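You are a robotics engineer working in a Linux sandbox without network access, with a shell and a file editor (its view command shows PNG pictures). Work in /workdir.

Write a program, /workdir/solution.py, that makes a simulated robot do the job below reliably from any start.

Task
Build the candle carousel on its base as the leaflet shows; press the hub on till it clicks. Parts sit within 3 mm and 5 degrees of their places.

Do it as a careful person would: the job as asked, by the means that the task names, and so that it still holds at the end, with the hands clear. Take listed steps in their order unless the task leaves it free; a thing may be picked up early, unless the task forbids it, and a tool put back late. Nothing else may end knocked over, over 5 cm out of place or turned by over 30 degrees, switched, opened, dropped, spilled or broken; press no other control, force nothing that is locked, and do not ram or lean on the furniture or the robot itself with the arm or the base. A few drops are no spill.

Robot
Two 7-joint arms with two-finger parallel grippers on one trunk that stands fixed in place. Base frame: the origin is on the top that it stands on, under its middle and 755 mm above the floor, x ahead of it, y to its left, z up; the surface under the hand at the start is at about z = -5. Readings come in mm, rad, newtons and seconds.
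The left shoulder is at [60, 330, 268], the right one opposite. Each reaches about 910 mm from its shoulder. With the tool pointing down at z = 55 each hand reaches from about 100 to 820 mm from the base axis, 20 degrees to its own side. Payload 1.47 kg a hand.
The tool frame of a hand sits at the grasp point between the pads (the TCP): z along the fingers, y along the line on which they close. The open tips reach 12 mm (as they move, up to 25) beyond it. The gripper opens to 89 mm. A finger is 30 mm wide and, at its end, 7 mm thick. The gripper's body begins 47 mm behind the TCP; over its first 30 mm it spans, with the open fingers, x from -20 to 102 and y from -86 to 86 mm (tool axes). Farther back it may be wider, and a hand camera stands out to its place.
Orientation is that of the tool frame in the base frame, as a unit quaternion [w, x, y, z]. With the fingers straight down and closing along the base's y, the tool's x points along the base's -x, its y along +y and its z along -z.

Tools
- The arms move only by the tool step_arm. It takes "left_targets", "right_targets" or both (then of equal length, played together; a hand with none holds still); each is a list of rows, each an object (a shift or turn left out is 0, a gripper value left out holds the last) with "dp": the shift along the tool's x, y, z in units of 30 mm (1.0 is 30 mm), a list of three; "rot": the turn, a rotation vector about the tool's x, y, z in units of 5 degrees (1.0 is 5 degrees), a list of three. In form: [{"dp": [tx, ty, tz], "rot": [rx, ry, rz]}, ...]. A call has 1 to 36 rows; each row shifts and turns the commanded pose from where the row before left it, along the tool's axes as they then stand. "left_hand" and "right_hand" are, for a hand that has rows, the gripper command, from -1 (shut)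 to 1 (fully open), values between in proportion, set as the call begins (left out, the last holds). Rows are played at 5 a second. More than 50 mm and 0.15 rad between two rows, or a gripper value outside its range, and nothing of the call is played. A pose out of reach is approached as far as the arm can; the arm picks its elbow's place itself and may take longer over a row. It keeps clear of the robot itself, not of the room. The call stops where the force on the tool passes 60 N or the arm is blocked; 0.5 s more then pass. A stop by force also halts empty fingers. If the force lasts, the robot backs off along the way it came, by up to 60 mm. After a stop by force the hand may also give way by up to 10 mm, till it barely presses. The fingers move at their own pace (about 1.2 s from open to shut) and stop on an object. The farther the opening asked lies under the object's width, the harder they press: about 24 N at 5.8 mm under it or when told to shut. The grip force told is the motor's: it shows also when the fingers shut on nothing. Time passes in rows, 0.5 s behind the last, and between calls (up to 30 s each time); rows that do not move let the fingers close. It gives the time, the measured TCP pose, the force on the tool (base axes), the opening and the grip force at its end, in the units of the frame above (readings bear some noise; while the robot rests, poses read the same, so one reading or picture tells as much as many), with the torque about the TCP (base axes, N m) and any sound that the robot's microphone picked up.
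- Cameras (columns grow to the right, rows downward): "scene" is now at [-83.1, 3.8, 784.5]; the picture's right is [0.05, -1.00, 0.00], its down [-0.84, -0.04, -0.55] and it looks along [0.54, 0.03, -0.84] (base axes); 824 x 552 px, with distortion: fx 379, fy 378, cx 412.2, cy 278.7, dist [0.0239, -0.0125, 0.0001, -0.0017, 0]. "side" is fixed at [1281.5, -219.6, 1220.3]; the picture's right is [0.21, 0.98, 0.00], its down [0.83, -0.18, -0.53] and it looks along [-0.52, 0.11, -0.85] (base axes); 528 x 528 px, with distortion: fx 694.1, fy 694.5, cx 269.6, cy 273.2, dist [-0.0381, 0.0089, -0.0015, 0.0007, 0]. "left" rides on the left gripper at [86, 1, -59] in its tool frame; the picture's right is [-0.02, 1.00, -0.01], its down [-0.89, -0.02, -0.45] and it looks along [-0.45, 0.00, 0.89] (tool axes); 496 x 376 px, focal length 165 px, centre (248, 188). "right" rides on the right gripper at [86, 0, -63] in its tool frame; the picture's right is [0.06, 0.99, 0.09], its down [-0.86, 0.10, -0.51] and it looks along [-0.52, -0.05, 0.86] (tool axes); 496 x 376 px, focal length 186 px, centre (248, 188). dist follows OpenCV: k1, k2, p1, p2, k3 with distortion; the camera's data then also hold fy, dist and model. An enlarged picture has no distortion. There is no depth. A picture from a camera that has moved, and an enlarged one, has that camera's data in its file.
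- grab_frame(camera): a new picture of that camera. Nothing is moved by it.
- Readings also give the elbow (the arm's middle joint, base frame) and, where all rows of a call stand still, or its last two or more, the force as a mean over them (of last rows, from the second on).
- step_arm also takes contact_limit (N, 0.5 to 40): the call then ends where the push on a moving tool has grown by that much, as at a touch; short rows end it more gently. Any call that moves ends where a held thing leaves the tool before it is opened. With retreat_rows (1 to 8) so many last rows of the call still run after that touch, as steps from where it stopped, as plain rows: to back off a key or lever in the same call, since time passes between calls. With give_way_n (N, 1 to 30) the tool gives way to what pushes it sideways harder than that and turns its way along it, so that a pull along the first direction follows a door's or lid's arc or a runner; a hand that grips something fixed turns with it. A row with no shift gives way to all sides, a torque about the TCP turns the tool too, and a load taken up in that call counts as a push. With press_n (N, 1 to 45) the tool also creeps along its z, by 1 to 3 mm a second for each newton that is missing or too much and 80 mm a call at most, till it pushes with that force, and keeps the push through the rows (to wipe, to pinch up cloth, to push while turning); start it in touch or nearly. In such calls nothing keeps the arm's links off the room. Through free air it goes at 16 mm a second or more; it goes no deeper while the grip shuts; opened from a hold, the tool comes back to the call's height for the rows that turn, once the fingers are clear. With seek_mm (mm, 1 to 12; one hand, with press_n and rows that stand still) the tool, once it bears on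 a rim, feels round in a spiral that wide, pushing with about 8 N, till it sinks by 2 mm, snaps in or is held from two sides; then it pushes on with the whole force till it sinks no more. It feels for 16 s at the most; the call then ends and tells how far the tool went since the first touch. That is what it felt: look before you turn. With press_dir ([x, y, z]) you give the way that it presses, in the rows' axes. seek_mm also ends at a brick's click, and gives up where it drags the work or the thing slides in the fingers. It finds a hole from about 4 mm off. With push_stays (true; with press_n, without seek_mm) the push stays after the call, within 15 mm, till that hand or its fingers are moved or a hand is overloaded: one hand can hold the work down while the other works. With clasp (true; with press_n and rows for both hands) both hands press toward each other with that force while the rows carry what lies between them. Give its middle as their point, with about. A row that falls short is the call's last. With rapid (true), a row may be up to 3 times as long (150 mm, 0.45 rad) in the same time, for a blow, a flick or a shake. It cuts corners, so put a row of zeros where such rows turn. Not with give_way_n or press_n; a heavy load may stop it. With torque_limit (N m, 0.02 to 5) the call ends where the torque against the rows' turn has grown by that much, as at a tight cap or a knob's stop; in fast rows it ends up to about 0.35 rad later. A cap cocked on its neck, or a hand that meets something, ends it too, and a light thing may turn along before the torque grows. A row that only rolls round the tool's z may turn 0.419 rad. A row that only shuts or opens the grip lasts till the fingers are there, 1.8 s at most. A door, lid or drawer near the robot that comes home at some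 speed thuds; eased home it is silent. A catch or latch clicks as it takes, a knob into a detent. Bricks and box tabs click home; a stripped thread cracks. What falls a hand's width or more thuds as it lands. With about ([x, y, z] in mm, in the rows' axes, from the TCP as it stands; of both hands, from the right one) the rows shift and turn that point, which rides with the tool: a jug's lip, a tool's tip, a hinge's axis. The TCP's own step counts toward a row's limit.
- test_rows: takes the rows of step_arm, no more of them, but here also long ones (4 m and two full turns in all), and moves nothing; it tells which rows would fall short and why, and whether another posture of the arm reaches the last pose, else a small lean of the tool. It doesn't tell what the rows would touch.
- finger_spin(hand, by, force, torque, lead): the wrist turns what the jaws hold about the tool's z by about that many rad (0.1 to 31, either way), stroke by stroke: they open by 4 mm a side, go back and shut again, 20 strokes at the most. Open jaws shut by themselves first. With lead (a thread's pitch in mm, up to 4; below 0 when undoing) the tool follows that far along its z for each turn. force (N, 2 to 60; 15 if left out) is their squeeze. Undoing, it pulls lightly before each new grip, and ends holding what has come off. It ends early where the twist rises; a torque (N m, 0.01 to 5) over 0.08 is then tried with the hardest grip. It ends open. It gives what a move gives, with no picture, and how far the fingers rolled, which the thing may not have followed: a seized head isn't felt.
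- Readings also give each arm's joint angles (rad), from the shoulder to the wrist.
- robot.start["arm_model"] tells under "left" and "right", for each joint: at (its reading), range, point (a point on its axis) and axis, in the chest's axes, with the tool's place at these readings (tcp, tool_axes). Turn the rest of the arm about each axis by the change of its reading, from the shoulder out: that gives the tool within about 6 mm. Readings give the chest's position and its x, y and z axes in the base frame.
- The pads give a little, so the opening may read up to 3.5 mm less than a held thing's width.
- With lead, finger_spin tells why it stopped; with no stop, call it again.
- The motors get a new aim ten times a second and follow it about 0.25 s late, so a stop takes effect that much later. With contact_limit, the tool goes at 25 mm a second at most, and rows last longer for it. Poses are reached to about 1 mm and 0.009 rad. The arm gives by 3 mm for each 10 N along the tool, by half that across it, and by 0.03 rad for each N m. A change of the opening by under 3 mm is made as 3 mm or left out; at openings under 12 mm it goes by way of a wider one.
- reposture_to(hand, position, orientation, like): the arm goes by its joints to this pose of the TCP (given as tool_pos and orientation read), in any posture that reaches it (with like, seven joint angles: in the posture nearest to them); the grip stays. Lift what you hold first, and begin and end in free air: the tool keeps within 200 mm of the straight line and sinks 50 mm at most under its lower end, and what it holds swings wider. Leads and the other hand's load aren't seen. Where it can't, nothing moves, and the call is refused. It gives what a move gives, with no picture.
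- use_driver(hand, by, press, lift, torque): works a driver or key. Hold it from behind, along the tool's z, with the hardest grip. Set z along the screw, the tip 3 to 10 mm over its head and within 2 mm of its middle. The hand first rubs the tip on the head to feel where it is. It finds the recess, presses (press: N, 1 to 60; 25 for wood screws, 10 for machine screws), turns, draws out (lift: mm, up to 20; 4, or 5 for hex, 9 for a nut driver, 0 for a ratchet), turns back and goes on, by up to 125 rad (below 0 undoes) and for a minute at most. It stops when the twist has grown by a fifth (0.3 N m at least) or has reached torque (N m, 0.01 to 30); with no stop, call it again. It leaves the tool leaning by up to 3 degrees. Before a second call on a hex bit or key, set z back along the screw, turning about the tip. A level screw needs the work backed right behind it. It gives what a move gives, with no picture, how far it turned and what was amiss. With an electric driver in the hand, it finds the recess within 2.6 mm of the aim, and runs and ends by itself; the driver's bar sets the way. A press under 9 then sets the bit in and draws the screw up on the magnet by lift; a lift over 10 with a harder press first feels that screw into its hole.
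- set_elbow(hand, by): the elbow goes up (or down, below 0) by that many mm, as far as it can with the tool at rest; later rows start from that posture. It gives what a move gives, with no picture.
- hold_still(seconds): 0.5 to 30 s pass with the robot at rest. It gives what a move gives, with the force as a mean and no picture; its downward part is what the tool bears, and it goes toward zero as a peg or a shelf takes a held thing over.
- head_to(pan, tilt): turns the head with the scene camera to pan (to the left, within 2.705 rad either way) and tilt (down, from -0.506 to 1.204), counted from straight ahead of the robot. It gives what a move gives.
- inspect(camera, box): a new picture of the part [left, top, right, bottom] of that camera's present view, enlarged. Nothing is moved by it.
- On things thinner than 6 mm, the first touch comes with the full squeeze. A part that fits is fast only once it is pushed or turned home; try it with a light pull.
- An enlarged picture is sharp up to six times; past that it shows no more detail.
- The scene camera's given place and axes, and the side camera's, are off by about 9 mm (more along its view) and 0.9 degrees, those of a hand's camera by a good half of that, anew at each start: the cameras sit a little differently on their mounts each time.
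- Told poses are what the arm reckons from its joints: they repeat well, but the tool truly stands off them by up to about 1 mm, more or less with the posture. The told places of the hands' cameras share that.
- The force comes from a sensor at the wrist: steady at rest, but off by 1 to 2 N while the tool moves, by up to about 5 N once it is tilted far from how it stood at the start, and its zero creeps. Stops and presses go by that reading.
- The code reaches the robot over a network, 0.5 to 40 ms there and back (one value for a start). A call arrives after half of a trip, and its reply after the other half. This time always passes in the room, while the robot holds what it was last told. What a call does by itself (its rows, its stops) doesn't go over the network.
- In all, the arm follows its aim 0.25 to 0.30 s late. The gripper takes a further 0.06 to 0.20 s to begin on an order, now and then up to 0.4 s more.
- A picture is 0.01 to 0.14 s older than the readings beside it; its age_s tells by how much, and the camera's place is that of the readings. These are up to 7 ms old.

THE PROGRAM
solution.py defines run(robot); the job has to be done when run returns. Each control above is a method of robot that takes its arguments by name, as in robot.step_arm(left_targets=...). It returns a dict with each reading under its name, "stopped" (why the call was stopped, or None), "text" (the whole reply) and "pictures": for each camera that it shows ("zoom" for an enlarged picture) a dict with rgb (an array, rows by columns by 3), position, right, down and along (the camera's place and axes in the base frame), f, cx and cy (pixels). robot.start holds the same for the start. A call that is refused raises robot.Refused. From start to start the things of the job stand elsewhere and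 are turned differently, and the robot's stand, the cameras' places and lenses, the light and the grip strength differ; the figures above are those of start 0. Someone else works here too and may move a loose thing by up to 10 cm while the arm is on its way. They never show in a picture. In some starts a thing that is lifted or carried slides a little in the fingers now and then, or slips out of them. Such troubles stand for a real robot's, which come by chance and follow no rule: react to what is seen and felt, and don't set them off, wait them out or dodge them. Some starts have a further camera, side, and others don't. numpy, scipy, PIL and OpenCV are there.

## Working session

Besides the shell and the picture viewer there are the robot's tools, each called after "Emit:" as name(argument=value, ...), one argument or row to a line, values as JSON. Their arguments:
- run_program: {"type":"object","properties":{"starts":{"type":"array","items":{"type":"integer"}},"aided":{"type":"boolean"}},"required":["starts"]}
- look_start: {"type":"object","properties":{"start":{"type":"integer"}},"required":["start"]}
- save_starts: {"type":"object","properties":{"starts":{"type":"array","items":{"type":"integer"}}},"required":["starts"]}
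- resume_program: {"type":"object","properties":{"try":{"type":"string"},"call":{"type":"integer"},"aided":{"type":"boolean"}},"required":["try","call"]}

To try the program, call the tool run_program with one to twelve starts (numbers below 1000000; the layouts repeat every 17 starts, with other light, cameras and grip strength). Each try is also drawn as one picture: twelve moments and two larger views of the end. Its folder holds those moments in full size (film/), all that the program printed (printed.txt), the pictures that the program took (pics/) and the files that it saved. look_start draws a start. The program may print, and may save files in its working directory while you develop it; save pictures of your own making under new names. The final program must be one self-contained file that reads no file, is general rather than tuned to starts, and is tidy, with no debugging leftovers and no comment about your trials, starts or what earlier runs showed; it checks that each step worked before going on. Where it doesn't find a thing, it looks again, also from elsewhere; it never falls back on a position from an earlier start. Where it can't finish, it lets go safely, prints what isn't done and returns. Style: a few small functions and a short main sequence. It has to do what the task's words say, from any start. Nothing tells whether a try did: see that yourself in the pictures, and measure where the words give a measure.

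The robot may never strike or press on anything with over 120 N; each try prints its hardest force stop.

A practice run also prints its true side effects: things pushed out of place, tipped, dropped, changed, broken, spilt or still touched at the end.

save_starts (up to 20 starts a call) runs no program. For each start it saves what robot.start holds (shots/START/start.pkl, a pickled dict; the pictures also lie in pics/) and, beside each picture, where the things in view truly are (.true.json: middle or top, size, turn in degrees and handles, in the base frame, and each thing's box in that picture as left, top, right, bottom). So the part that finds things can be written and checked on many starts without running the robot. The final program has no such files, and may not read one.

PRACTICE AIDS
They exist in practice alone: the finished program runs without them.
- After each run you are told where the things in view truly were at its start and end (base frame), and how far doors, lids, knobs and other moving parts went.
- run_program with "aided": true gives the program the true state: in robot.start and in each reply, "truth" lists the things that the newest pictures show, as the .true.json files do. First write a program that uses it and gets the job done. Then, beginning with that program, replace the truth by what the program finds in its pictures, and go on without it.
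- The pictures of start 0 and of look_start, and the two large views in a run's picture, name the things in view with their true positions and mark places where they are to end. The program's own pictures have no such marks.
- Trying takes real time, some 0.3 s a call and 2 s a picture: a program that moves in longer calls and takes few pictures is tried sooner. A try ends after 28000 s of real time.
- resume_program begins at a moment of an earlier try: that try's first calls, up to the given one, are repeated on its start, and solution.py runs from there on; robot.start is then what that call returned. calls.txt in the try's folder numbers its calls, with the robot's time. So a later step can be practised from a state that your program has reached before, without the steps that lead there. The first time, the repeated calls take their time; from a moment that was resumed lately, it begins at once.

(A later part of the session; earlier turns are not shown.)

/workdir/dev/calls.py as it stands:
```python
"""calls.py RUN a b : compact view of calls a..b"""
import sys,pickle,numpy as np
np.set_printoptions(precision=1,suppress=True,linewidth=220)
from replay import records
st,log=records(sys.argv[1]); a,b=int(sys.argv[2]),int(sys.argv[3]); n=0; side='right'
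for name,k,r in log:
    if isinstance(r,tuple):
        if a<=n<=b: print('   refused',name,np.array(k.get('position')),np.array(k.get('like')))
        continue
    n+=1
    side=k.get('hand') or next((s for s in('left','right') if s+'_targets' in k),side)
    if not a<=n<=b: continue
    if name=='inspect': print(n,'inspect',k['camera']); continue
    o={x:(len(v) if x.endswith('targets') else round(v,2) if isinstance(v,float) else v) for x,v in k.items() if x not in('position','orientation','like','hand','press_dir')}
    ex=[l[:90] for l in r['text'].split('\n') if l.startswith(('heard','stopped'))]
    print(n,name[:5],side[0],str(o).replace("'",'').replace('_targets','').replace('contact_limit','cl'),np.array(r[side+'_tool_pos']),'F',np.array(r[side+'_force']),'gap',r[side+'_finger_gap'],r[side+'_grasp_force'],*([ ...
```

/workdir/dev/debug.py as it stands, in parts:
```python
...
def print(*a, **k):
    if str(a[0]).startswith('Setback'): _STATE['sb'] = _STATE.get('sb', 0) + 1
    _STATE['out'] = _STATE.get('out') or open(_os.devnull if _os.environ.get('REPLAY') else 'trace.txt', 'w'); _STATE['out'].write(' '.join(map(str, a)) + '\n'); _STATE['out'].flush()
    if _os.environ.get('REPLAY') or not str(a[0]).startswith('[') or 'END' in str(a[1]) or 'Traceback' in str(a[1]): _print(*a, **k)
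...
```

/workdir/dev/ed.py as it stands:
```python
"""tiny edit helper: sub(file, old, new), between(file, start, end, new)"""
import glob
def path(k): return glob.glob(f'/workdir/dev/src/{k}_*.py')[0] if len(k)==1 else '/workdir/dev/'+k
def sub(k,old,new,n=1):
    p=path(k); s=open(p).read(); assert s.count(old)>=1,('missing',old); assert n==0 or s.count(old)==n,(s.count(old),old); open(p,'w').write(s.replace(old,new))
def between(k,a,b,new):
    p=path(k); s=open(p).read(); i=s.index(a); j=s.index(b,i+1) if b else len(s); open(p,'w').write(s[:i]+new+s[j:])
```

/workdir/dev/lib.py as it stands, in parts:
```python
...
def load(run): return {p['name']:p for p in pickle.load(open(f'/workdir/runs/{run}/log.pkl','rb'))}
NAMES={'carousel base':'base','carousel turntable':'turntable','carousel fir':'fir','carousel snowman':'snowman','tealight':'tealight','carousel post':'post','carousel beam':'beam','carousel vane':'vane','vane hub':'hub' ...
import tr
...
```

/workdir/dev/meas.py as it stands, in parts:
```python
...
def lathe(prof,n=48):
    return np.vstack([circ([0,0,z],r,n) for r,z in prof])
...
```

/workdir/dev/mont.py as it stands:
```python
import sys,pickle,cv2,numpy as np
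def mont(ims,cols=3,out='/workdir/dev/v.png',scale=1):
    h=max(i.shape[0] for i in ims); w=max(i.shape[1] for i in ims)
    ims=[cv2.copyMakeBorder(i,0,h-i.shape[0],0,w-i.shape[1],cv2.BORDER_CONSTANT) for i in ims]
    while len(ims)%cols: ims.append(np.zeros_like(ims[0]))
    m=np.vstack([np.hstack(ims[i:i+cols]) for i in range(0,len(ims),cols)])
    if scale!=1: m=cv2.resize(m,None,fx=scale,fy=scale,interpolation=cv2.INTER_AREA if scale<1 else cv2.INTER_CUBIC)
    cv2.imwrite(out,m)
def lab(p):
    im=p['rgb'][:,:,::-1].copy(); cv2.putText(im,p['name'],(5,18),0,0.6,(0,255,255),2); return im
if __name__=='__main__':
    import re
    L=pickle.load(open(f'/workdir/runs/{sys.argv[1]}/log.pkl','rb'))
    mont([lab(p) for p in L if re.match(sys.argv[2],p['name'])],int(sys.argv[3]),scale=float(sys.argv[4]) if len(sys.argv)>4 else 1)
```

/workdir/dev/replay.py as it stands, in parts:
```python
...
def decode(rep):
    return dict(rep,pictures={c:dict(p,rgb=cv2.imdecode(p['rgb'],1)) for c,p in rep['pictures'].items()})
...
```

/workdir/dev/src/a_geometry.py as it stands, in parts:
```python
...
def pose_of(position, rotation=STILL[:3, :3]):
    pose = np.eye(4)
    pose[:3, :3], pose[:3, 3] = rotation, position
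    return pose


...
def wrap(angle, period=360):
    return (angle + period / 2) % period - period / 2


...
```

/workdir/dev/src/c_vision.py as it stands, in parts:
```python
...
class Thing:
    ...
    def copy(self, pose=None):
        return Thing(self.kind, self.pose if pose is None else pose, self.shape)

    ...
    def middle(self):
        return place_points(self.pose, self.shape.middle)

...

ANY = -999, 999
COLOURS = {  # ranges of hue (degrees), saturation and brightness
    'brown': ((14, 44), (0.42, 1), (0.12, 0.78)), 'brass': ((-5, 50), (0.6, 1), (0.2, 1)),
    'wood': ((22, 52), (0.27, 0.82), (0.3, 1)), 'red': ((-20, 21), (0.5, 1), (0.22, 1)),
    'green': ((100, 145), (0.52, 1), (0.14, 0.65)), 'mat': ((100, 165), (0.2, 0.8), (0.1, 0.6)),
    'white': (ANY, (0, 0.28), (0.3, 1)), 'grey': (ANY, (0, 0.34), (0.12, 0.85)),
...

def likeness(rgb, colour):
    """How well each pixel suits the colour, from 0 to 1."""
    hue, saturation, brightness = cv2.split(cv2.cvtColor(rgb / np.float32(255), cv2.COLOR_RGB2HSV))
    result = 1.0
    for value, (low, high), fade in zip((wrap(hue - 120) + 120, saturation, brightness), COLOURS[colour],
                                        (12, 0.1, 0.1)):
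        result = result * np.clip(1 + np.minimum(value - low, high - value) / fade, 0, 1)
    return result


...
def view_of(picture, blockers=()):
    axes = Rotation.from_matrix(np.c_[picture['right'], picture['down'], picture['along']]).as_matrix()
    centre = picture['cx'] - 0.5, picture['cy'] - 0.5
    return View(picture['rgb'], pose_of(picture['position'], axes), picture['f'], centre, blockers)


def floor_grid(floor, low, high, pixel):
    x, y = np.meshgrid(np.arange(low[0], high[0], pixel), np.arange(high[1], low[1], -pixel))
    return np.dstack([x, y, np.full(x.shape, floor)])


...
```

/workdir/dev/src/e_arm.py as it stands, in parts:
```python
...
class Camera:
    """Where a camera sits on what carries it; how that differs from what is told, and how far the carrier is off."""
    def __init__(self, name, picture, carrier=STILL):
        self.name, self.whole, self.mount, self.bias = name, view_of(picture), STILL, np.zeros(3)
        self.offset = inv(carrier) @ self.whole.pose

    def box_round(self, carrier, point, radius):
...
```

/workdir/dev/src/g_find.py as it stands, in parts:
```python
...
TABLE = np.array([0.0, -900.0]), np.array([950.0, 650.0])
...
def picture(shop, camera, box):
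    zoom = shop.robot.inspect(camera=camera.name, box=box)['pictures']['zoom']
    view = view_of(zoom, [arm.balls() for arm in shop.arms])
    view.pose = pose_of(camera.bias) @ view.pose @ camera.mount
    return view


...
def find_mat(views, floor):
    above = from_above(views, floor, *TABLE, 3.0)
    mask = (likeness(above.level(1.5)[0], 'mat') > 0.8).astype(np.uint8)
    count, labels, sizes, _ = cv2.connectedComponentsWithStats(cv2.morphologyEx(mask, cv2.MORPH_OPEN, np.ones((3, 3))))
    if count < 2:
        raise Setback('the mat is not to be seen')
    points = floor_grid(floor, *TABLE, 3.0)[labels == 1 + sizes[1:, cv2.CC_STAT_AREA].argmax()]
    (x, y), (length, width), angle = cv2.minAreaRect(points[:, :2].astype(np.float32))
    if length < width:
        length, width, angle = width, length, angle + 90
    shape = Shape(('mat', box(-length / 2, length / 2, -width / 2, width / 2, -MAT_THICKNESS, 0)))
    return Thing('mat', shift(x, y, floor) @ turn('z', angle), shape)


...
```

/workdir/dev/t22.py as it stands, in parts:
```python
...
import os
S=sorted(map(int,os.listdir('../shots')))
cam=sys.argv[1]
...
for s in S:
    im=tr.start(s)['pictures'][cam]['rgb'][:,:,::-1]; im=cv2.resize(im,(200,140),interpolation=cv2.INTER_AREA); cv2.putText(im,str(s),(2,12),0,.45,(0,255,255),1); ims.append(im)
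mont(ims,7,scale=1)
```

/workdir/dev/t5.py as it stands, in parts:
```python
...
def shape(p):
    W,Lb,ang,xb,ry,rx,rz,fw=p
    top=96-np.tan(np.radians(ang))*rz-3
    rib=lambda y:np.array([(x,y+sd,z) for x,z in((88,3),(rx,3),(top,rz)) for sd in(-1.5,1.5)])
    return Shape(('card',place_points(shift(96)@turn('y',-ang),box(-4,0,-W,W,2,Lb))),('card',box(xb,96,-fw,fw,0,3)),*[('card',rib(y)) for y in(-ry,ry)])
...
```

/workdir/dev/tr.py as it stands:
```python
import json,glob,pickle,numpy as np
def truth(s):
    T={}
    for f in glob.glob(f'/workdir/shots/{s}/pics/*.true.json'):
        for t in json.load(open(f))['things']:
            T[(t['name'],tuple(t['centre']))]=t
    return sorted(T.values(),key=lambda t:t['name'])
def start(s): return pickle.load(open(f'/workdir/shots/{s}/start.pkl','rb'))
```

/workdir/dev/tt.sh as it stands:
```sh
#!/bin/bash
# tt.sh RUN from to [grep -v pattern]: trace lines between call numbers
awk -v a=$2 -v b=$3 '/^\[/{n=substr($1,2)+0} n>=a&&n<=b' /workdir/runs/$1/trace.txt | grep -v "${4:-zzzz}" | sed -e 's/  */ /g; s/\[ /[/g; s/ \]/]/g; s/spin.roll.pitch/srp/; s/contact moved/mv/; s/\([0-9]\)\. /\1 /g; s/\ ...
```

View /workdir/dev/v2.png

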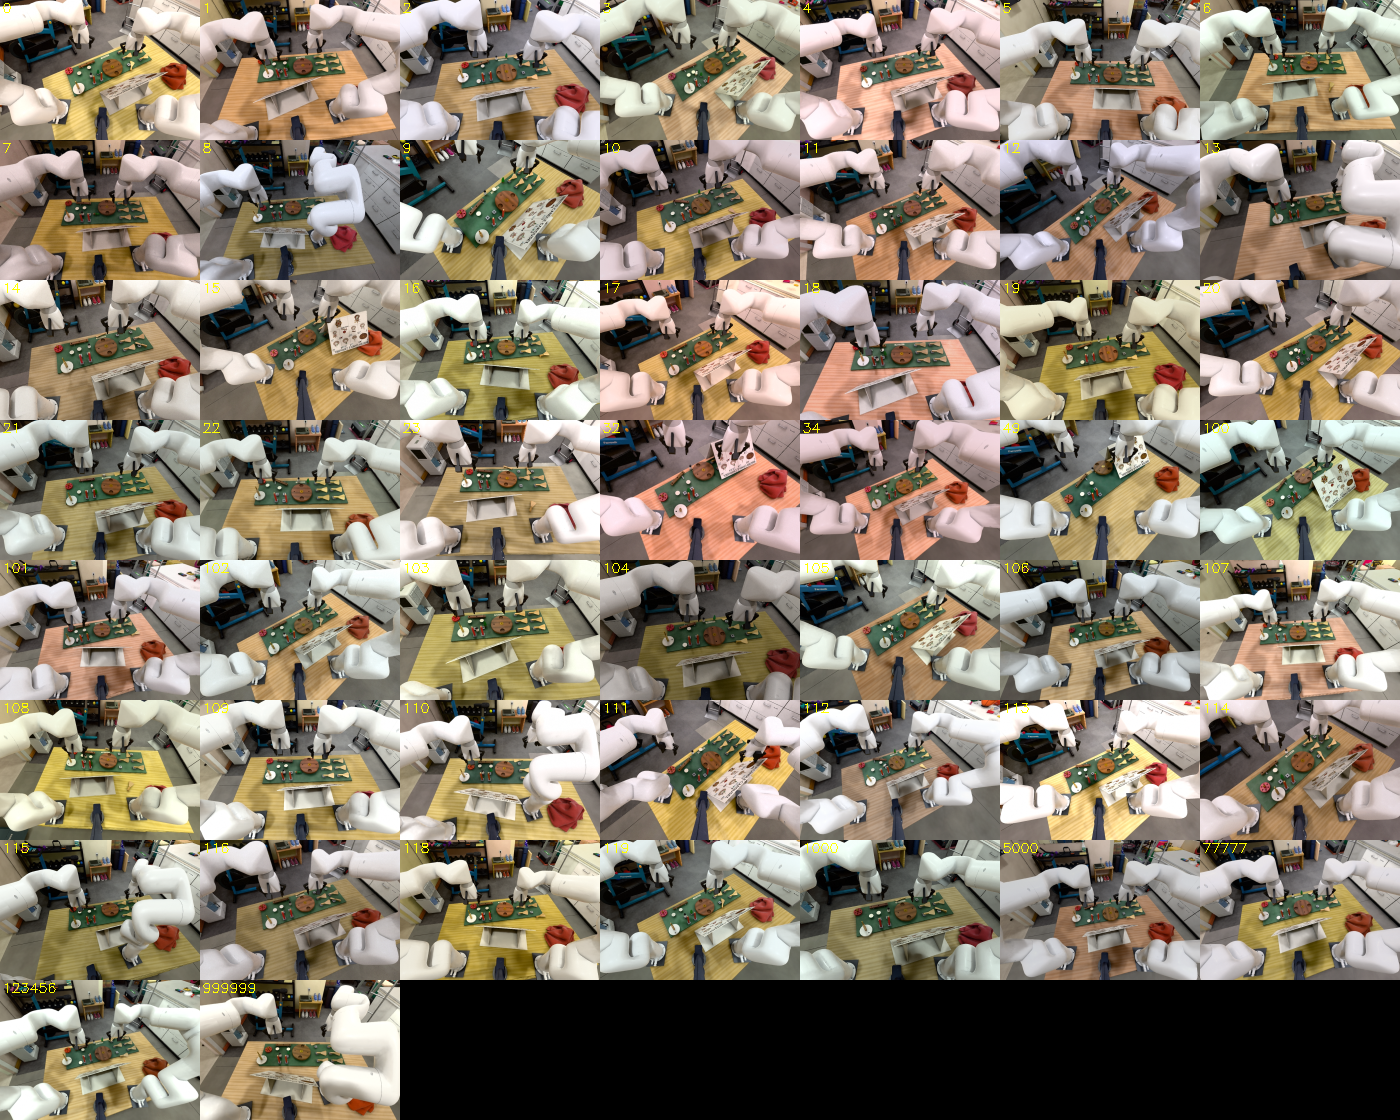

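View /workdir/dev/v.png

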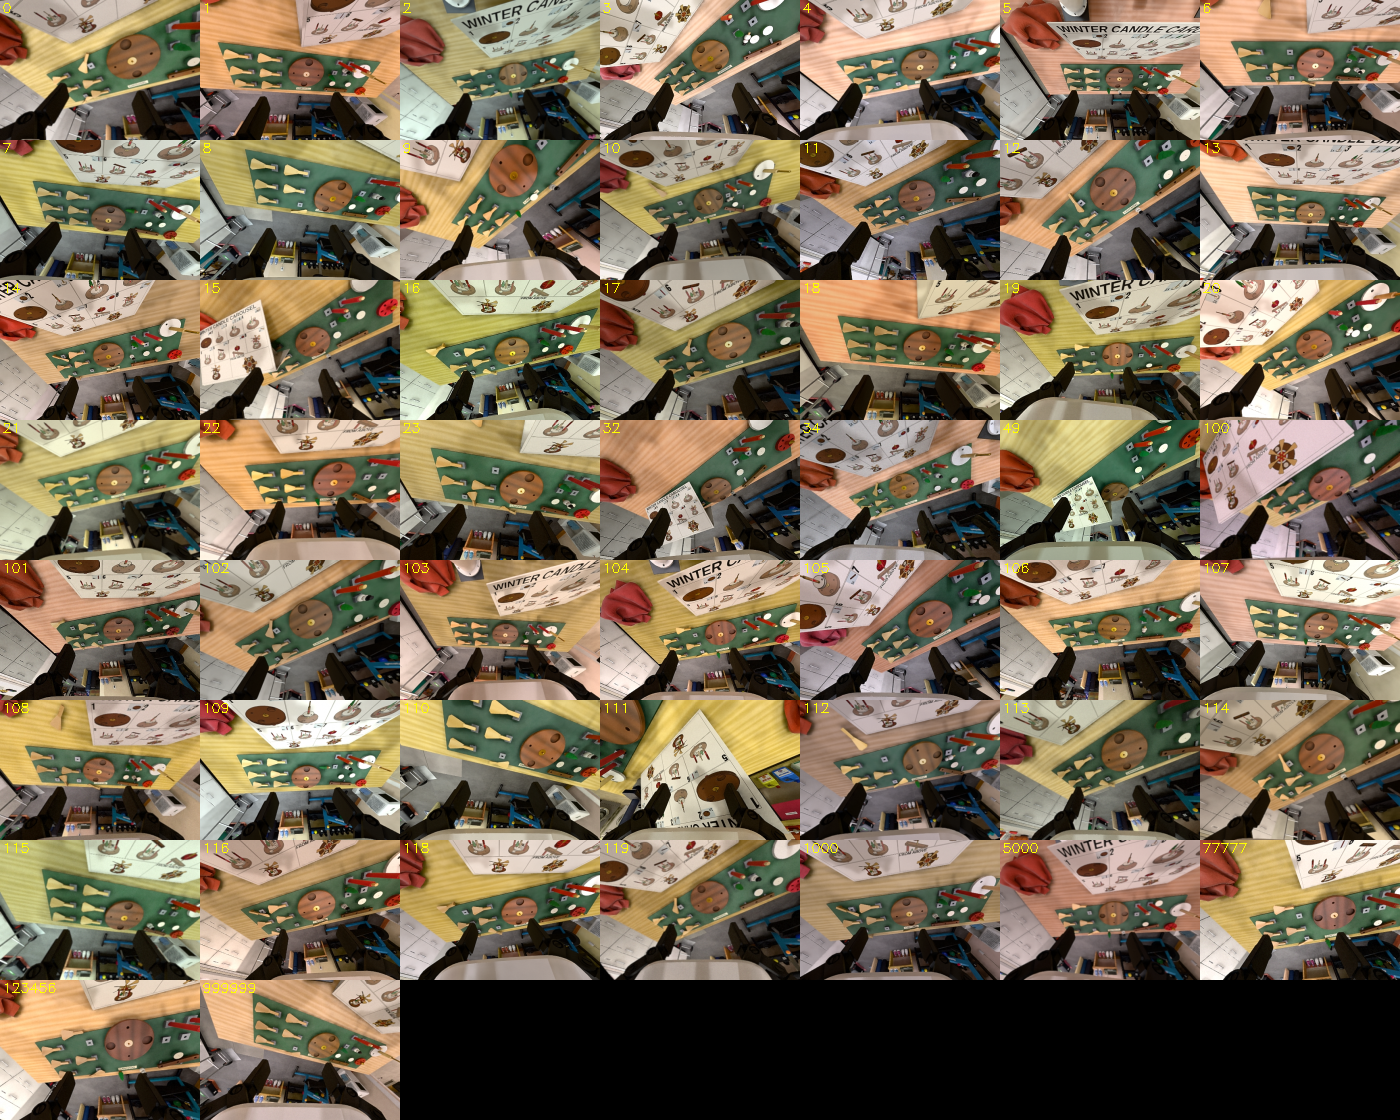

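```bash
cd /workdir/dev; cat > t23.py <<'E'
from lib import *
import os
S=[s for s in sorted(map(int,os.listdir('../shots'))) if s%17!=15]
def wb(rgb):
    pixels = rgb[::3, ::3].reshape(-1, 3).astype(float)
    pixels = pixels[(pixels.min(1) > 70) & (pixels.max(1) < 240)]
    tints, cast = pixels / pixels.mean(1, keepdims=True), np.ones(3)
    for spread in 0.12, 0.08, 0.06, 0.06:
        cast = np.average(tints, 0, np.exp(-((tints - cast) ** 2).sum(1) / spread ** 2) + 1e-9)
    return 1 / cast
def proj(p,P):
    c=(np.atleast_2d(P)-p['position'])@np.c_[p['right'],p['down'],p['along']]
    if (c[:,2]<30).any(): return np.zeros((0,2),int)
    u=cv2.projectPoints(c,np.zeros(3),np.zeros(3),np.array([[p['f'],0,p['cx']],[0,p.get('fy',p['f']),p['cy']],[0,0,1.]]),np.array(p.get('dist',[0]*5),float))[0][:,0]
    h,w=p['rgb'].shape[:2]; return u[(u>0).all(1)&(u<(w-1,h-1)).all(1)].astype(int)
def hsv(c): x=cv2.cvtColor(np.float32(c)[None,None]/255,cv2.COLOR_RGB2HSV)[0,0]; x[0]=wrap(x[0]-120)+120; return x
R={}
for s in S:
    st=tr.start(s); T={NAMES[t['name']]:np.array(t['centre']) for t in tr.truth(s) if t['name'] in NAMES}
    for cam in 'scene','left','right':
        p=st['pictures'][cam]; g=wb(p['rgb']); R.setdefault(('gain',cam),[]).append(np.r_[g,g])
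        for k,P in dict(base=T['base']+lathe((40,6),(48,6)),white=T['turntable']+lathe((25,-56),(32,-56)),mat=T['base']+lathe((125,-24),(135,-24),(150,-24)),red=T['hub']+lathe((17,-9),(20,-9))).items():
            u=proj(p,P)
            if len(u)<20: continue
            c=p['rgb'][u[:,1],u[:,0]].astype(float)
            if k=='mat': c=c[(c*g)[:,1]>1.1*(c*g)[:,0]]
            if k in('red','base'): c=c[c[:,0]>1.2*c[:,2]]
            if k=='white': c=c[c.min(1)>90]
            if len(c)<15: continue
            c=np.median(c,0); R.setdefault((k,cam),[]).append(np.r_[hsv(c),hsv(c*g)])
for k in sorted(R):
    a=np.array(R[k]); print(k,len(a),' | '.join(f'{np.percentile(a[:,i],[2,50,98])}'.replace('  ',' ') for i in (0,1,2,3,4)))
E
python t23.py
```

```text
('base', 'left') 46 [14.06 25.42 37.41] | [0.44 0.57 0.67] | [0.42 0.53 0.65] | [16.29 25.21 36.43] | [0.38 0.54 0.64]
('base', 'right') 47 [14.61 22.87 33.1 ] | [0.38 0.51 0.65] | [0.47 0.56 0.68] | [12.43 23.15 33.06] | [0.33 0.44 0.59]
('base', 'scene') 47 [17.17 25.08 35.05] | [0.51 0.61 0.7 ] | [0.37 0.51 0.69] | [18.52 25.38 35.03] | [0.45 0.58 0.69]
('gain', 'left') 47 [0.91 0.96 1.02] | [0.94 1.  1.05] | [0.99 1.06 1.11] | [0.91 0.96 1.02] | [0.94 1.  1.05]
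('gain', 'right') 47 [0.89 0.95 1.02] | [0.95 1.  1.04] | [1.  1.06 1.13] | [0.89 0.95 1.02] | [0.95 1.  1.04]
('gain', 'scene') 47 [0.91 0.96 1.01] | [0.96 1.  1.04] | [0.99 1.04 1.13] | [0.91 0.96 1.01] | [0.96 1.  1.04]
('mat', 'left') 47 [106.69 130.43 157.06] | [0.21 0.3 0.36] | [0.3 0.37 0.49] | [130.74 141.73 163.45] | [0.26 0.31 0.37]
('mat', 'right') 47 [100.11 126.32 153.15] | [0.22 0.28 0.36] | [0.3 0.38 0.47] | [130.53 142.89 158.75] | [0.26 0.29 0.36]
('mat', 'scene') 47 [ 97.7 128.28 148.55] | [0.22 0.31 0.41] | [0.22 0.34 0.43] | [126.48 137.63 154.96] | [0.26 0.32 0.42]
('red', 'left') 47 [-7.99 6.38 15.85] | [0.57 0.74 0.92] | [0.46 0.63 0.82] | [-9.84 5.34 14.35] | [0.56 0.71 0.91]
('red', 'right') 35 [-5.31 7.67 21.57] | [0.76 0.83 0.99] | [0.48 0.64 0.79] | [-5.87 7.81 21.77] | [0.73 0.82 0.98]
('red', 'scene') 47 [-10.68  7.5  42.25] | [0.36 0.68 0.86] | [0.12 0.56 0.79] | [-12.57  7.7  33.22] | [0.32 0.68 0.84]
('white', 'left') 42 [-19.46 48.31 227.52] | [0.01 0.07 0.15] | [0.73 0.88 1. ] | [ 49.7 207.39 246.9 ] | [0.  0.03 0.19]
('white', 'right') 34 [-13.63 31.79 282.39] | [0.01 0.11 0.18] | [0.77 0.91 1. ] | [-10.26 184.76 260.55] | [0.  0.02 0.07]
('white', 'scene') 47 [ -1.6  43.15 243.2 ] | [0.01 0.09 0.2 ] | [0.61 0.84 1. ] | [ 25.7  91.59 217.42] | [0.  0.02 0.12]
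```

```bash
cd /workdir/dev; python - <<'E'
from ed import *
sub('c',"'brown': ((14, 44), (0.42, 1), (0.12, 0.78))","'brown': ((12, 44), (0.38, 1), (0.12, 0.78))")
sub('c',"'mat': ((100, 165), (0.2, 0.8), (0.1, 0.6))","'mat': ((95, 170), (0.19, 0.8), (0.1, 0.6))")
sub('c','''def likeness(rgb, colour):''','''def colour_gains(rgb):
    """What undoes the cast of a camera, so that the many white and grey things come out a warm white."""
    pixels = rgb[::3, ::3].reshape(-1, 3).astype(float)
    pixels = np.vstack([pixels[(pixels.min(1) > 70) & (pixels.max(1) < 240)], WARM_WHITE])
    tints, cast = pixels / pixels.mean(1, keepdims=True), np.ones(3)
    for spread in 0.12, 0.08, 0.06, 0.06:
        cast = np.average(tints, 0, np.exp(-((tints - cast) ** 2).sum(1) / spread ** 2) + 1e-9)
    return np.clip(WARM_WHITE / cast, 0.9, 1.1)


def likeness(rgb, colour):''')
sub('c','ANY = -999, 999\n','ANY, WARM_WHITE = (-999, 999), (1.04, 1.0, 0.96)\n')
sub('e','''        self.offset = inv(carrier) @ self.whole.pose
''','''        self.offset, self.gains = inv(carrier) @ self.whole.pose, colour_gains(picture['rgb'])
        self.whole.rgb = self.balanced(self.whole.rgb)

    def balanced(self, rgb):
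        return np.minimum(rgb * self.gains + 0.5, 255).astype(np.uint8)
''')
sub('g','''    view.pose = pose_of(camera.bias) @ view.pose @ camera.mount
''','''    view.pose, view.rgb = pose_of(camera.bias) @ view.pose @ camera.mount, camera.balanced(view.rgb)
''')
sub('g','''    points = floor_grid(floor, *TABLE, 3.0)[labels == 1 + sizes[1:, cv2.CC_STAT_AREA].argmax()]
''','''    areas = np.r_[0, sizes[1:, cv2.CC_STAT_AREA]]
    points = floor_grid(floor, *TABLE, 3.0)[areas[labels] > 0.15 * areas.max()]
''')
E
cat > t24.py <<'E'
from lib import *
from replay import decode
ims=[]
for d in sorted(glob.glob('../runs/0[23][039]_start*')):
    if not glob.glob(d+'/log00.pk'): continue
    with open(d+'/log00.pk','rb') as f:
        pickle.load(f)
        while (r:=pickle.load(f))[0]!='inspect': pass
    c=Camera('scene',decode(r[2])['pictures']['zoom']); m=find_mat([c.whole],7.)
    print(d[8:],c.gains,m.middle.round(),(2*m.shape.corners.max(0)).round()[:2],end=' | ')
E
python t24.py; ./tt.sh 030_start47 140 260 'down'
```

```text
023_start12 [1.03 1.03 0.95] [448. -35.   1.] [852. 271.] | 023_start13 [0.99 1.01 1.  ] [ 527. -330.    1.] [867. 279.] | 023_start14 [0.98 1.   1.02] [541. -62.   1.] [857. 280.] | 023_start16 [1.02 0.96 1.02] [610.  -9.   1.] [882. 289.] | 023_start19 [0.95 0.96 1.1 ] [547. -45.   1.] [843. 267.] | 023_start20 [0.96 1.03 1.02] [477. -40.   1.] [842. 272.] | 023_start23 [0.98 1.   1.02] [550. -95.   1.] [860. 280.] | 023_start25 [1.01 0.99 1.  ] [ 447. -198.    1.] [836. 270.] | 029_start26 [1.09 0.96 0.96] [457.  -9.   1.] [866. 308.] | 029_start27 [1.03 0.96 1.01] [ 540. -133.    1.] [881. 286.] | 029_start28 [0.97 1.02 1.02] [444. -56.   1.] [847. 273.] | 029_start30 [1.05 0.98 0.97] [ 532. -320.    1.] [866. 285.] | 029_start37 [1.02 1.02 0.96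] [480. -47.   1.] [845. 272.] | 029_start40 [0.98 1.   1.02] [ 519. -113.    1.] [846. 268.] | 030_start17 [0.9  1.05 1.09] [503. -74.   1.] [846. 269.] | 030_start18 [1.   1.03 0.97] [ 537. -157.    1.] [852. 274.] | 030_start21 [1.03 0.98 1.  ] [548. -85.   1.] [860. 282.] | 030_start22 [1.03 0.97 1.  ] [566. -63.   1.] [841. 300.] | 030_start24 [0.95 1.02 1.04] [495. -93.   1.] [845. 269.] | 030_start42 [0.99 0.99 1.03] [ 459. -231.    1.] [853. 281.] | 030_start44 [1.01 1.   1.  ] [ 516. -106.    1.] [865. 277.] | 030_start47 [1.02 1.   0.99] [ 517. -323.    1.] [850. 272.] | [145] confirm snowman True [0.68, 0.62]
[156] anyhow fir [481.5 -91.1 20.7] ypr[-86.1 83.8 180] s0.70
[156] study fir [482.3 -93.1 21.5] ypr[-86.4 82.6 -180] s0.59 -> fir [481.5 -91.1 20.7] ypr[-86.1 83.7 -180] s0.70 8.1s
[156] plan none {'right': 2, 'left': 0}
[156] detour 28.2 right [0 0 23.5] lean30 0.5s
Setback: the fingers did not get the fir.
[178] anyhow fir [478.2 -91.3 20.9] ypr[-88.8 83.6 -180] s0.71
[178] study fir [481.7 -91.1 20.7] ypr[-85.4 83.8 -179.4] s0.70 -> fir [478.2 -91.3 20.9] ypr[-88.8 83.6 -180] s0.71 8.2s
[178] plan none {'right': 8, 'left': 7}
[178] detour 22.1 right [0 0 23.5] lean15 2.9s
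[187] held fir [478.1 -91.1 21.2] ypr[-87 83.7 -178.5] s0.71 gap 27.7 off [0.3 0 0.1] q [0.42 0.45 -0.01 1.99 0.2 0.93 1.85]
[191] in hand s0.59 [0.59] mv [-0.12 0.35 0.46] rot [0.2 0.2 3.8] lean 15 q [0.43 0.34 -0.01 1.96 0.19 1.06 1.88]
[196] in hand s0.66 [0.66] mv [-0.08 -0.16 -0.19] rot [-0 -0.3 0.2] lean 15 q [0.52 0.81 0.02 1.23 0.27 1.13 -0.04]
[211] study fir [585.1 50.2 20.8] ypr[98.6 59.3 -103.3] s0.71 -> fir [584.1 52.3 20.1] ypr[21 83.8 180] s0.73 2.2s
[211] plan 10.0 left at[0 0 23.5] srp[-0 0 -55] early1.6 lean41 0.3s
[221] held fir [585 52.8 20.4] ypr[21.3 83.7 -179.7] s0.73 gap 26.7 off [0.7 -0.2 2.5] q [0.67 0.57 -0.07 1.97 -1.32 0.57 2.14]
[225] in hand s0.62 [0.66] mv [0.49 -0.61 -0.86] rot [-0.4 -1.7 0.7] lean 41 q [0.65 0.43 -0.03 2 -1.2 0.62 1.98]
[234] in hand s0.51 [0.4, 0.79] mv [-0.9 0.2 0.27] rot [-0.1 1.9 0.1] lean 53 q [0.8 1.09 0 1 1.15 0.73 1.5]
[240] carousel moved [0.45 1.03 0.1] 0.50 rotor 178.2->-179.5
[240] in hand s0.40 [0.2, 0.83] mv [0.5 0.08 -1.19] rot [-0 -0.2 -0.2] lean 55 q [0.76 1.17 0.04 0.94 1.17 0.76 1.44]
[246] carousel moved [-0.95 -1.67 0.09] -0.20 rotor -179.5->175.2
[246] confirm fir True [0.57, 0.6]
[258] anyhow tealight [597.7 -130 18.6] ypr[43.1 1.7 0] s0.67
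[258] study tealight [597.6 -129.5 17.7] ypr[-46.4 1.6 -0] s0.66 -> tealight [597.7 -130 18.6] ypr[49.1 1.7 0] s0.66 6.2s
[258] plan 5.3 right at[0 0 17.5] srp[-0 0 -0] early2.0 lean2 0.5s
```

```bash
cd /workdir/dev; python calls.py 030_start47 162 168; grep -n -B6 -A6 Setback ../runs/030_start24/trace.txt | sed -e 's/  */ /g' | grep -v down | cut -c1-170;  grep -n -B2 -A3 Setback ../runs/030_start42/trace.txt | sed -e 's/  */ /g' | grep -v down | cut -c1-170
```

```text
162 repos r {} [ 528.2 -117.8  104.6] F [-0.2  0.1  0.6] gap 37.6 0.1
163 hold_ r {seconds: 0.5} [ 528.3 -117.8  104.4] F [0.  0.5 0.3] gap 37.6 0.1
164 inspect right
165 step_ r {right: 3, cl: 8} [ 501.6 -117.2   56.9] F [-0.2  0.2  0.4] gap 37.6 0.0
166 step_ r {right: 5, cl: 6} [ 496.6 -116.1   47.5] F [-0.1  0.2  0.4] gap 37.6 0.1
167 step_ r {right: 1, right_hand: -1.0} [ 497.8 -115.7   49.4] F [0.3 0.1 3.3] gap 21.1 27.9
168 step_ r {right: 1, right_hand: -0.17} [ 496.7 -115.6   47.4] F [0.  0.2 0.5] gap 37.0 0.1
20-[164] confirm snowman True [0.68, 0.72]
21-[177] anyhow fir [465.8 0.1 19.8] ypr[ 87.8 83.2 180. ] s0.66
22-[177] study fir [466.5 1.7 20. ] ypr[ 87.5 81.9 -180. ] s0.65 -> fir [465.8 0.1 19.8] ypr[ 87.8 83.3 -180. ] s0.66 9.5s
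23-[177] plan 9.8 left at[ 0. 0. 23.5] spin/roll/pitch[-0. 0. 72.] early0.6 lean25 0.3s
24-[186] held fir [465.9 0.1 20. ] ypr[ 87.9 83.1 -180. ] s0.66 gap 27.3 off [-0.4 -0.7 0.7] q [ 0.8 0.66 0.01 1.67 -0.34 1.16 -0.6 ]
25-[190] in hand s0.54 [0.6] contact moved [ 3.04 0.31 -2.19] rot [ 0.5 0.9 -1.7] lean 25 q [ 0.79 0.56 0.02 1.65 -0.33 1.28 -0.64]
26:Setback: the fir cannot be put there as it is held.
27-[199] in hand s0.68 [0.69] contact moved [-0.39 0.25 -0.12] rot [ 0. -0.1 0.1] lean 71 q [-0.43 0.71 0.04 1.72 0.82 1.68 -2.61]
28-[212] anyhow fir [508.8 294.4 44.8] ypr[-95.2 0.9 0. ] s0.71
29-[212] study fir [509. 295.2 46.8] ypr[-105. -0.3 0.1] s0.66 -> fir [508.8 294.4 44.8] ypr[-95.1 1. 0. ] s0.71 7.6s
30-[212] plan 5.5 left at[ 0. 0. 39.5] spin/roll/pitch[ -0. 0. -15.] early0.0 lean15 0.5s
31-[221] held fir [509.2 293.8 43.9] ypr[-95.1 0.4 0.8] s0.71 gap 23.2 off [ 0.7 -1.1 -0.5] q [ 0.06 0.36 -0.01 2.04 0.07 0.98 0.19]
32-[225] in hand s0.46 [0.5] contact moved [ 1.92 0.48 -2.85] rot [ 1.8 -1.4 1.6] lean 14 q [ 0.06 0.26 -0.01 1.99 0.06 1.13 0.2 ]
--
35-[238] in hand s0.58 [0.51, 0.58] contact moved [-0.36 -0.09 -0.07] rot [-0.2 0.6 0.2] lean 14 q [0.64 0.57 0.02 1.7 0.26 0.74 2.03]
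36-[244] confirm fir True [0.67, 0.79]
37-[253] study tealight [544.6 207.3 18.3] ypr[84.2 0.9 -0. ] s0.71 -> tealight [544.8 207.1 18.3] ypr[-71.5 1.9 -0. ] s0.74 2.0s
38-[253] plan 5.4 left at[ 0. 0. 17.5] spin/roll/pitch[-0. 0. -0.] early2.0 lean2 0.6s
39-[260] held tealight [544.6 206.8 18.5] ypr[-71.6 2.1 0.1] s0.74 gap 36.8 off [ 0.8 0.2 -0.2] q [ 0.26 0.4 -0. 2.1 -0.05 0.66 -0.95]
40-[262] ! step_arm stopped in row 3 (left hand): the held thing left the tool; the commanded pose is now the measured one
41:Setback: the tealight has slipped out of the fingers.
42-[274] carousel moved [0.06 0.1 0.27] -0.27 rotor 179.7->-179.9
43-[283] study tealight [540.4 128.3 27.3] ypr[-168.5 88.4 -180. ] s0.75 -> tealight [544.5 206.8 18.3] ypr[-46.3 0.6 0. ] s0.78 2.2s
44-[283] plan 5.2 left at[ 0. 0. 17.5] spin/roll/pitch[-0. 0. -0.] early2.0 lean1 0.5s
45-[290] held tealight [544.4 206.4 18.8] ypr[-46.3 1.4 -0.5] s0.78 gap 37.1 off [ 0.9 -0.9 0.3] q [ 0.26 0.4 -0.01 2.09 -0.01 0.68 -0.54]
46-[294] in hand s0.84 [0.87] contact moved [-1. 0.51 0.67] rot [ 1. 1.6 -0.6] lean 2 q [ 0.26 0.28 -0. 2.06 -0.01 0.83 -0.54]
47-[302] in hand s0.74 [0.84, 0.23] contact moved [0.33 0.1 0.69] rot [-0.2 -1.8 -0.2] lean 2 q [ 0.83 0.56 0.01 1.68 -0.06 0.89 -2.32]
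31-[215] study tealight [534.9 -96.1 13.7] ypr[112.8 1.3 0. ] s0.68 -> tealight [534.7 -96.3 13.7] ypr[-98.3 2.4 0. ] s0.69 7.1s
32-[215] plan 6.5 left at[ 0. 0. 17.5] spin/roll/pitch[-0. 0. -0.] early2.0 lean2 0.6s
33:Setback: the fingers did not get the tealight.
34-[237] study tealight [558.1 21.1 21.9] ypr[-176.2 86.5 180. ] s0.73 -> tealight [561. -31.8 13.2] ypr[22.8 0.9 0. ] s0.76 2.2s
35-[237] plan 5.4 left at[ 0. 0. 17.5] spin/roll/pitch[-0. 0. -0.] early2.0 lean1 0.6s
36-[244] held tealight [561.2 -31.6 14. ] ypr[22.8 1.8 0.6] s0.76 gap 37.6 off [ 0.5 -0.3 2.6] q [ 0.6 0.74 0.02 1.53 -0. 0.9 0.5 ]
```

```bash
cd /workdir/dev; grep -l "left the tool\|slipped" ../runs/*/trace.txt ../runs/*/printed.txt | cut -d/ -f3 | sort -u | tr '\n' ' '; echo; grep -h -B2 "left the tool\|slipped" ../runs/0{20,21,22,23,29}*/trace.txt | sed -e 's/  */ /g' | cut -c1-120 | head -40; python calls.py 029_start40 636 639;  python calls.py 030_start24 260 263
```

```text
022_start4 029_start40 030_start24 
[476] held hub [511.8 330.6 35.8] ypr[ 2.9 0. -0.1] s0.81 gap 16.8 off [ 0. -0.6 0.2] q [-0.01 0.23 0.01 2.31 -0. 0.6 -0
[480] in hand s0.75 [0.74] contact moved [ 0.57 0.16 -0.36] rot [0.2 0.2 0. ] lean 0 q [-0.01 0.1 0.01 2.27 0. 0.77 -0.6
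[481] ! reposture_to heard: thud | stopped (left hand): the held thing left the tool; the commanded pose is now the meas
Setback: stopped (left hand): the held thing left the tool; the commanded pose is now the measured one.
Setback: the hub has slipped out of the fingers.
--
[640] in hand s0.31 [0.33] contact moved [-10.05 -0.17 15.88] rot [26.5 -6.8 -0.3] lean 6 q [ 0.28 0.81 0.01 1.26 -0.1 0
[645] in hand s0.27 [0.26] contact moved [0.21 0.04 0.07] rot [3.5 1.1 1.1] lean 59 q [ 0.92 0.76 0.02 1.53 -1.83 0.45 0
[647] ! step_arm stopped in row 11 (right hand): the held thing left the tool; the commanded pose is now the measured on
636 step_ r {right: 1, right_hand: -1.0} [ 719.  -149.6   34.5] F [-2.2 -0.6  2.8] gap 12.8 26.0
637 step_ r {right: 5, cl: 15} [ 718.8 -149.9   50.5] F [-0.7 -0.6 -0.2] gap 12.8 26.4
638 step_ r {right: 4} [ 718.8 -149.8   94.3] F [-0.6 -0.6 -0.5] gap 12.8 25.9
639 hold_ r {seconds: 0.5} [ 718.9 -149.8   94.1] F [-0.7 -0.4 -0.2] gap 12.8 26.1
260 step_ l {left: 1, left_hand: -0.23} [545.9 207.   43.2] F [ 0.4  0.2 -0.1] gap 36.8 8.9
261 step_ l {left: 5, cl: 15} [545.1 207.   61.7] F [ 0.5  0.3 -0.8] gap 36.8 9.0
262 step_ l {left: 3} [545.6 206.6 102.6] F [ 0.7  0.3 -0.5] gap 32.8 0.1 stopped in row 3 (left hand): the held thing left the tool; the commanded pose is now the 
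263 step_ l {left: 2, cl: 8} [545.6 205.5 132.7] F [ 0.6  0.3 -0.6] gap 33.1 0.1grep: ../runs/021*/trace.txt: No such file or directory
```

```bash
cd /workdir/dev; python - <<'E'
from lib import *
ims=[]
for s in 15,32,49,100:
    P=tr.start(s)['pictures']
    im=P['side']['rgb'][:,:,::-1].copy() if 'side' in P else np.zeros((528,528,3),np.uint8); im=cv2.resize(im,(500,500)); cv2.putText(im,str(s),(2,14),0,.5,(0,255,255),1); ims.append(im)
    print(s,[(t['name'][-5:],[round(x) for x in t['centre']],round(t['tilt'])) for t in tr.truth(s) if 'vane' in t['name'] or t['name'] not in NAMES or 'base' in t['name']])
mont(ims,2,scale=1)
E
```

```text
15 [(' base', [449, -27, 35], 0), (' vane', [658, -147, 28], 3), (' vane', [587, -202, 28], 3), (' vane', [517, -257, 27], 7), (' vane', [747, -261, 28], 3), (' vane', [676, -317, 28], 3), (' vane', [605, -371, 29], 5), ('e hub', [242, 294, 36], 0)]
32 [(' base', [517, -28, 35], 0), ('board', [460, -39, 13], 0), ('aflet', [656, -307, 91], 99), (' vane', [658, -147, 27], 6), (' vane', [587, -202, 28], 3), ('e hub', [242, 294, 36], 0)]
49 [(' base', [574, -10, 36], 8), ('board', [460, -39, 13], 0), ('aflet', [652, -285, 94], 98), (' vane', [658, -147, 28], 3), (' vane', [587, -202, 28], 3), (' vane', [516, -257, 30], 0), ('e hub', [242, 294, 36], 0)]
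100 [(' base', [519, -35, 35], 0), (' vane', [658, -147, 28], 3), (' vane', [587, -202, 28], 3), (' vane', [516, -257, 28], 3), (' vane', [747, -261, 28], 3), (' vane', [676, -317, 28], 3), (' vane', [605, -372, 28], 3), ('e hub', [242, 294, 36], 0)]
```

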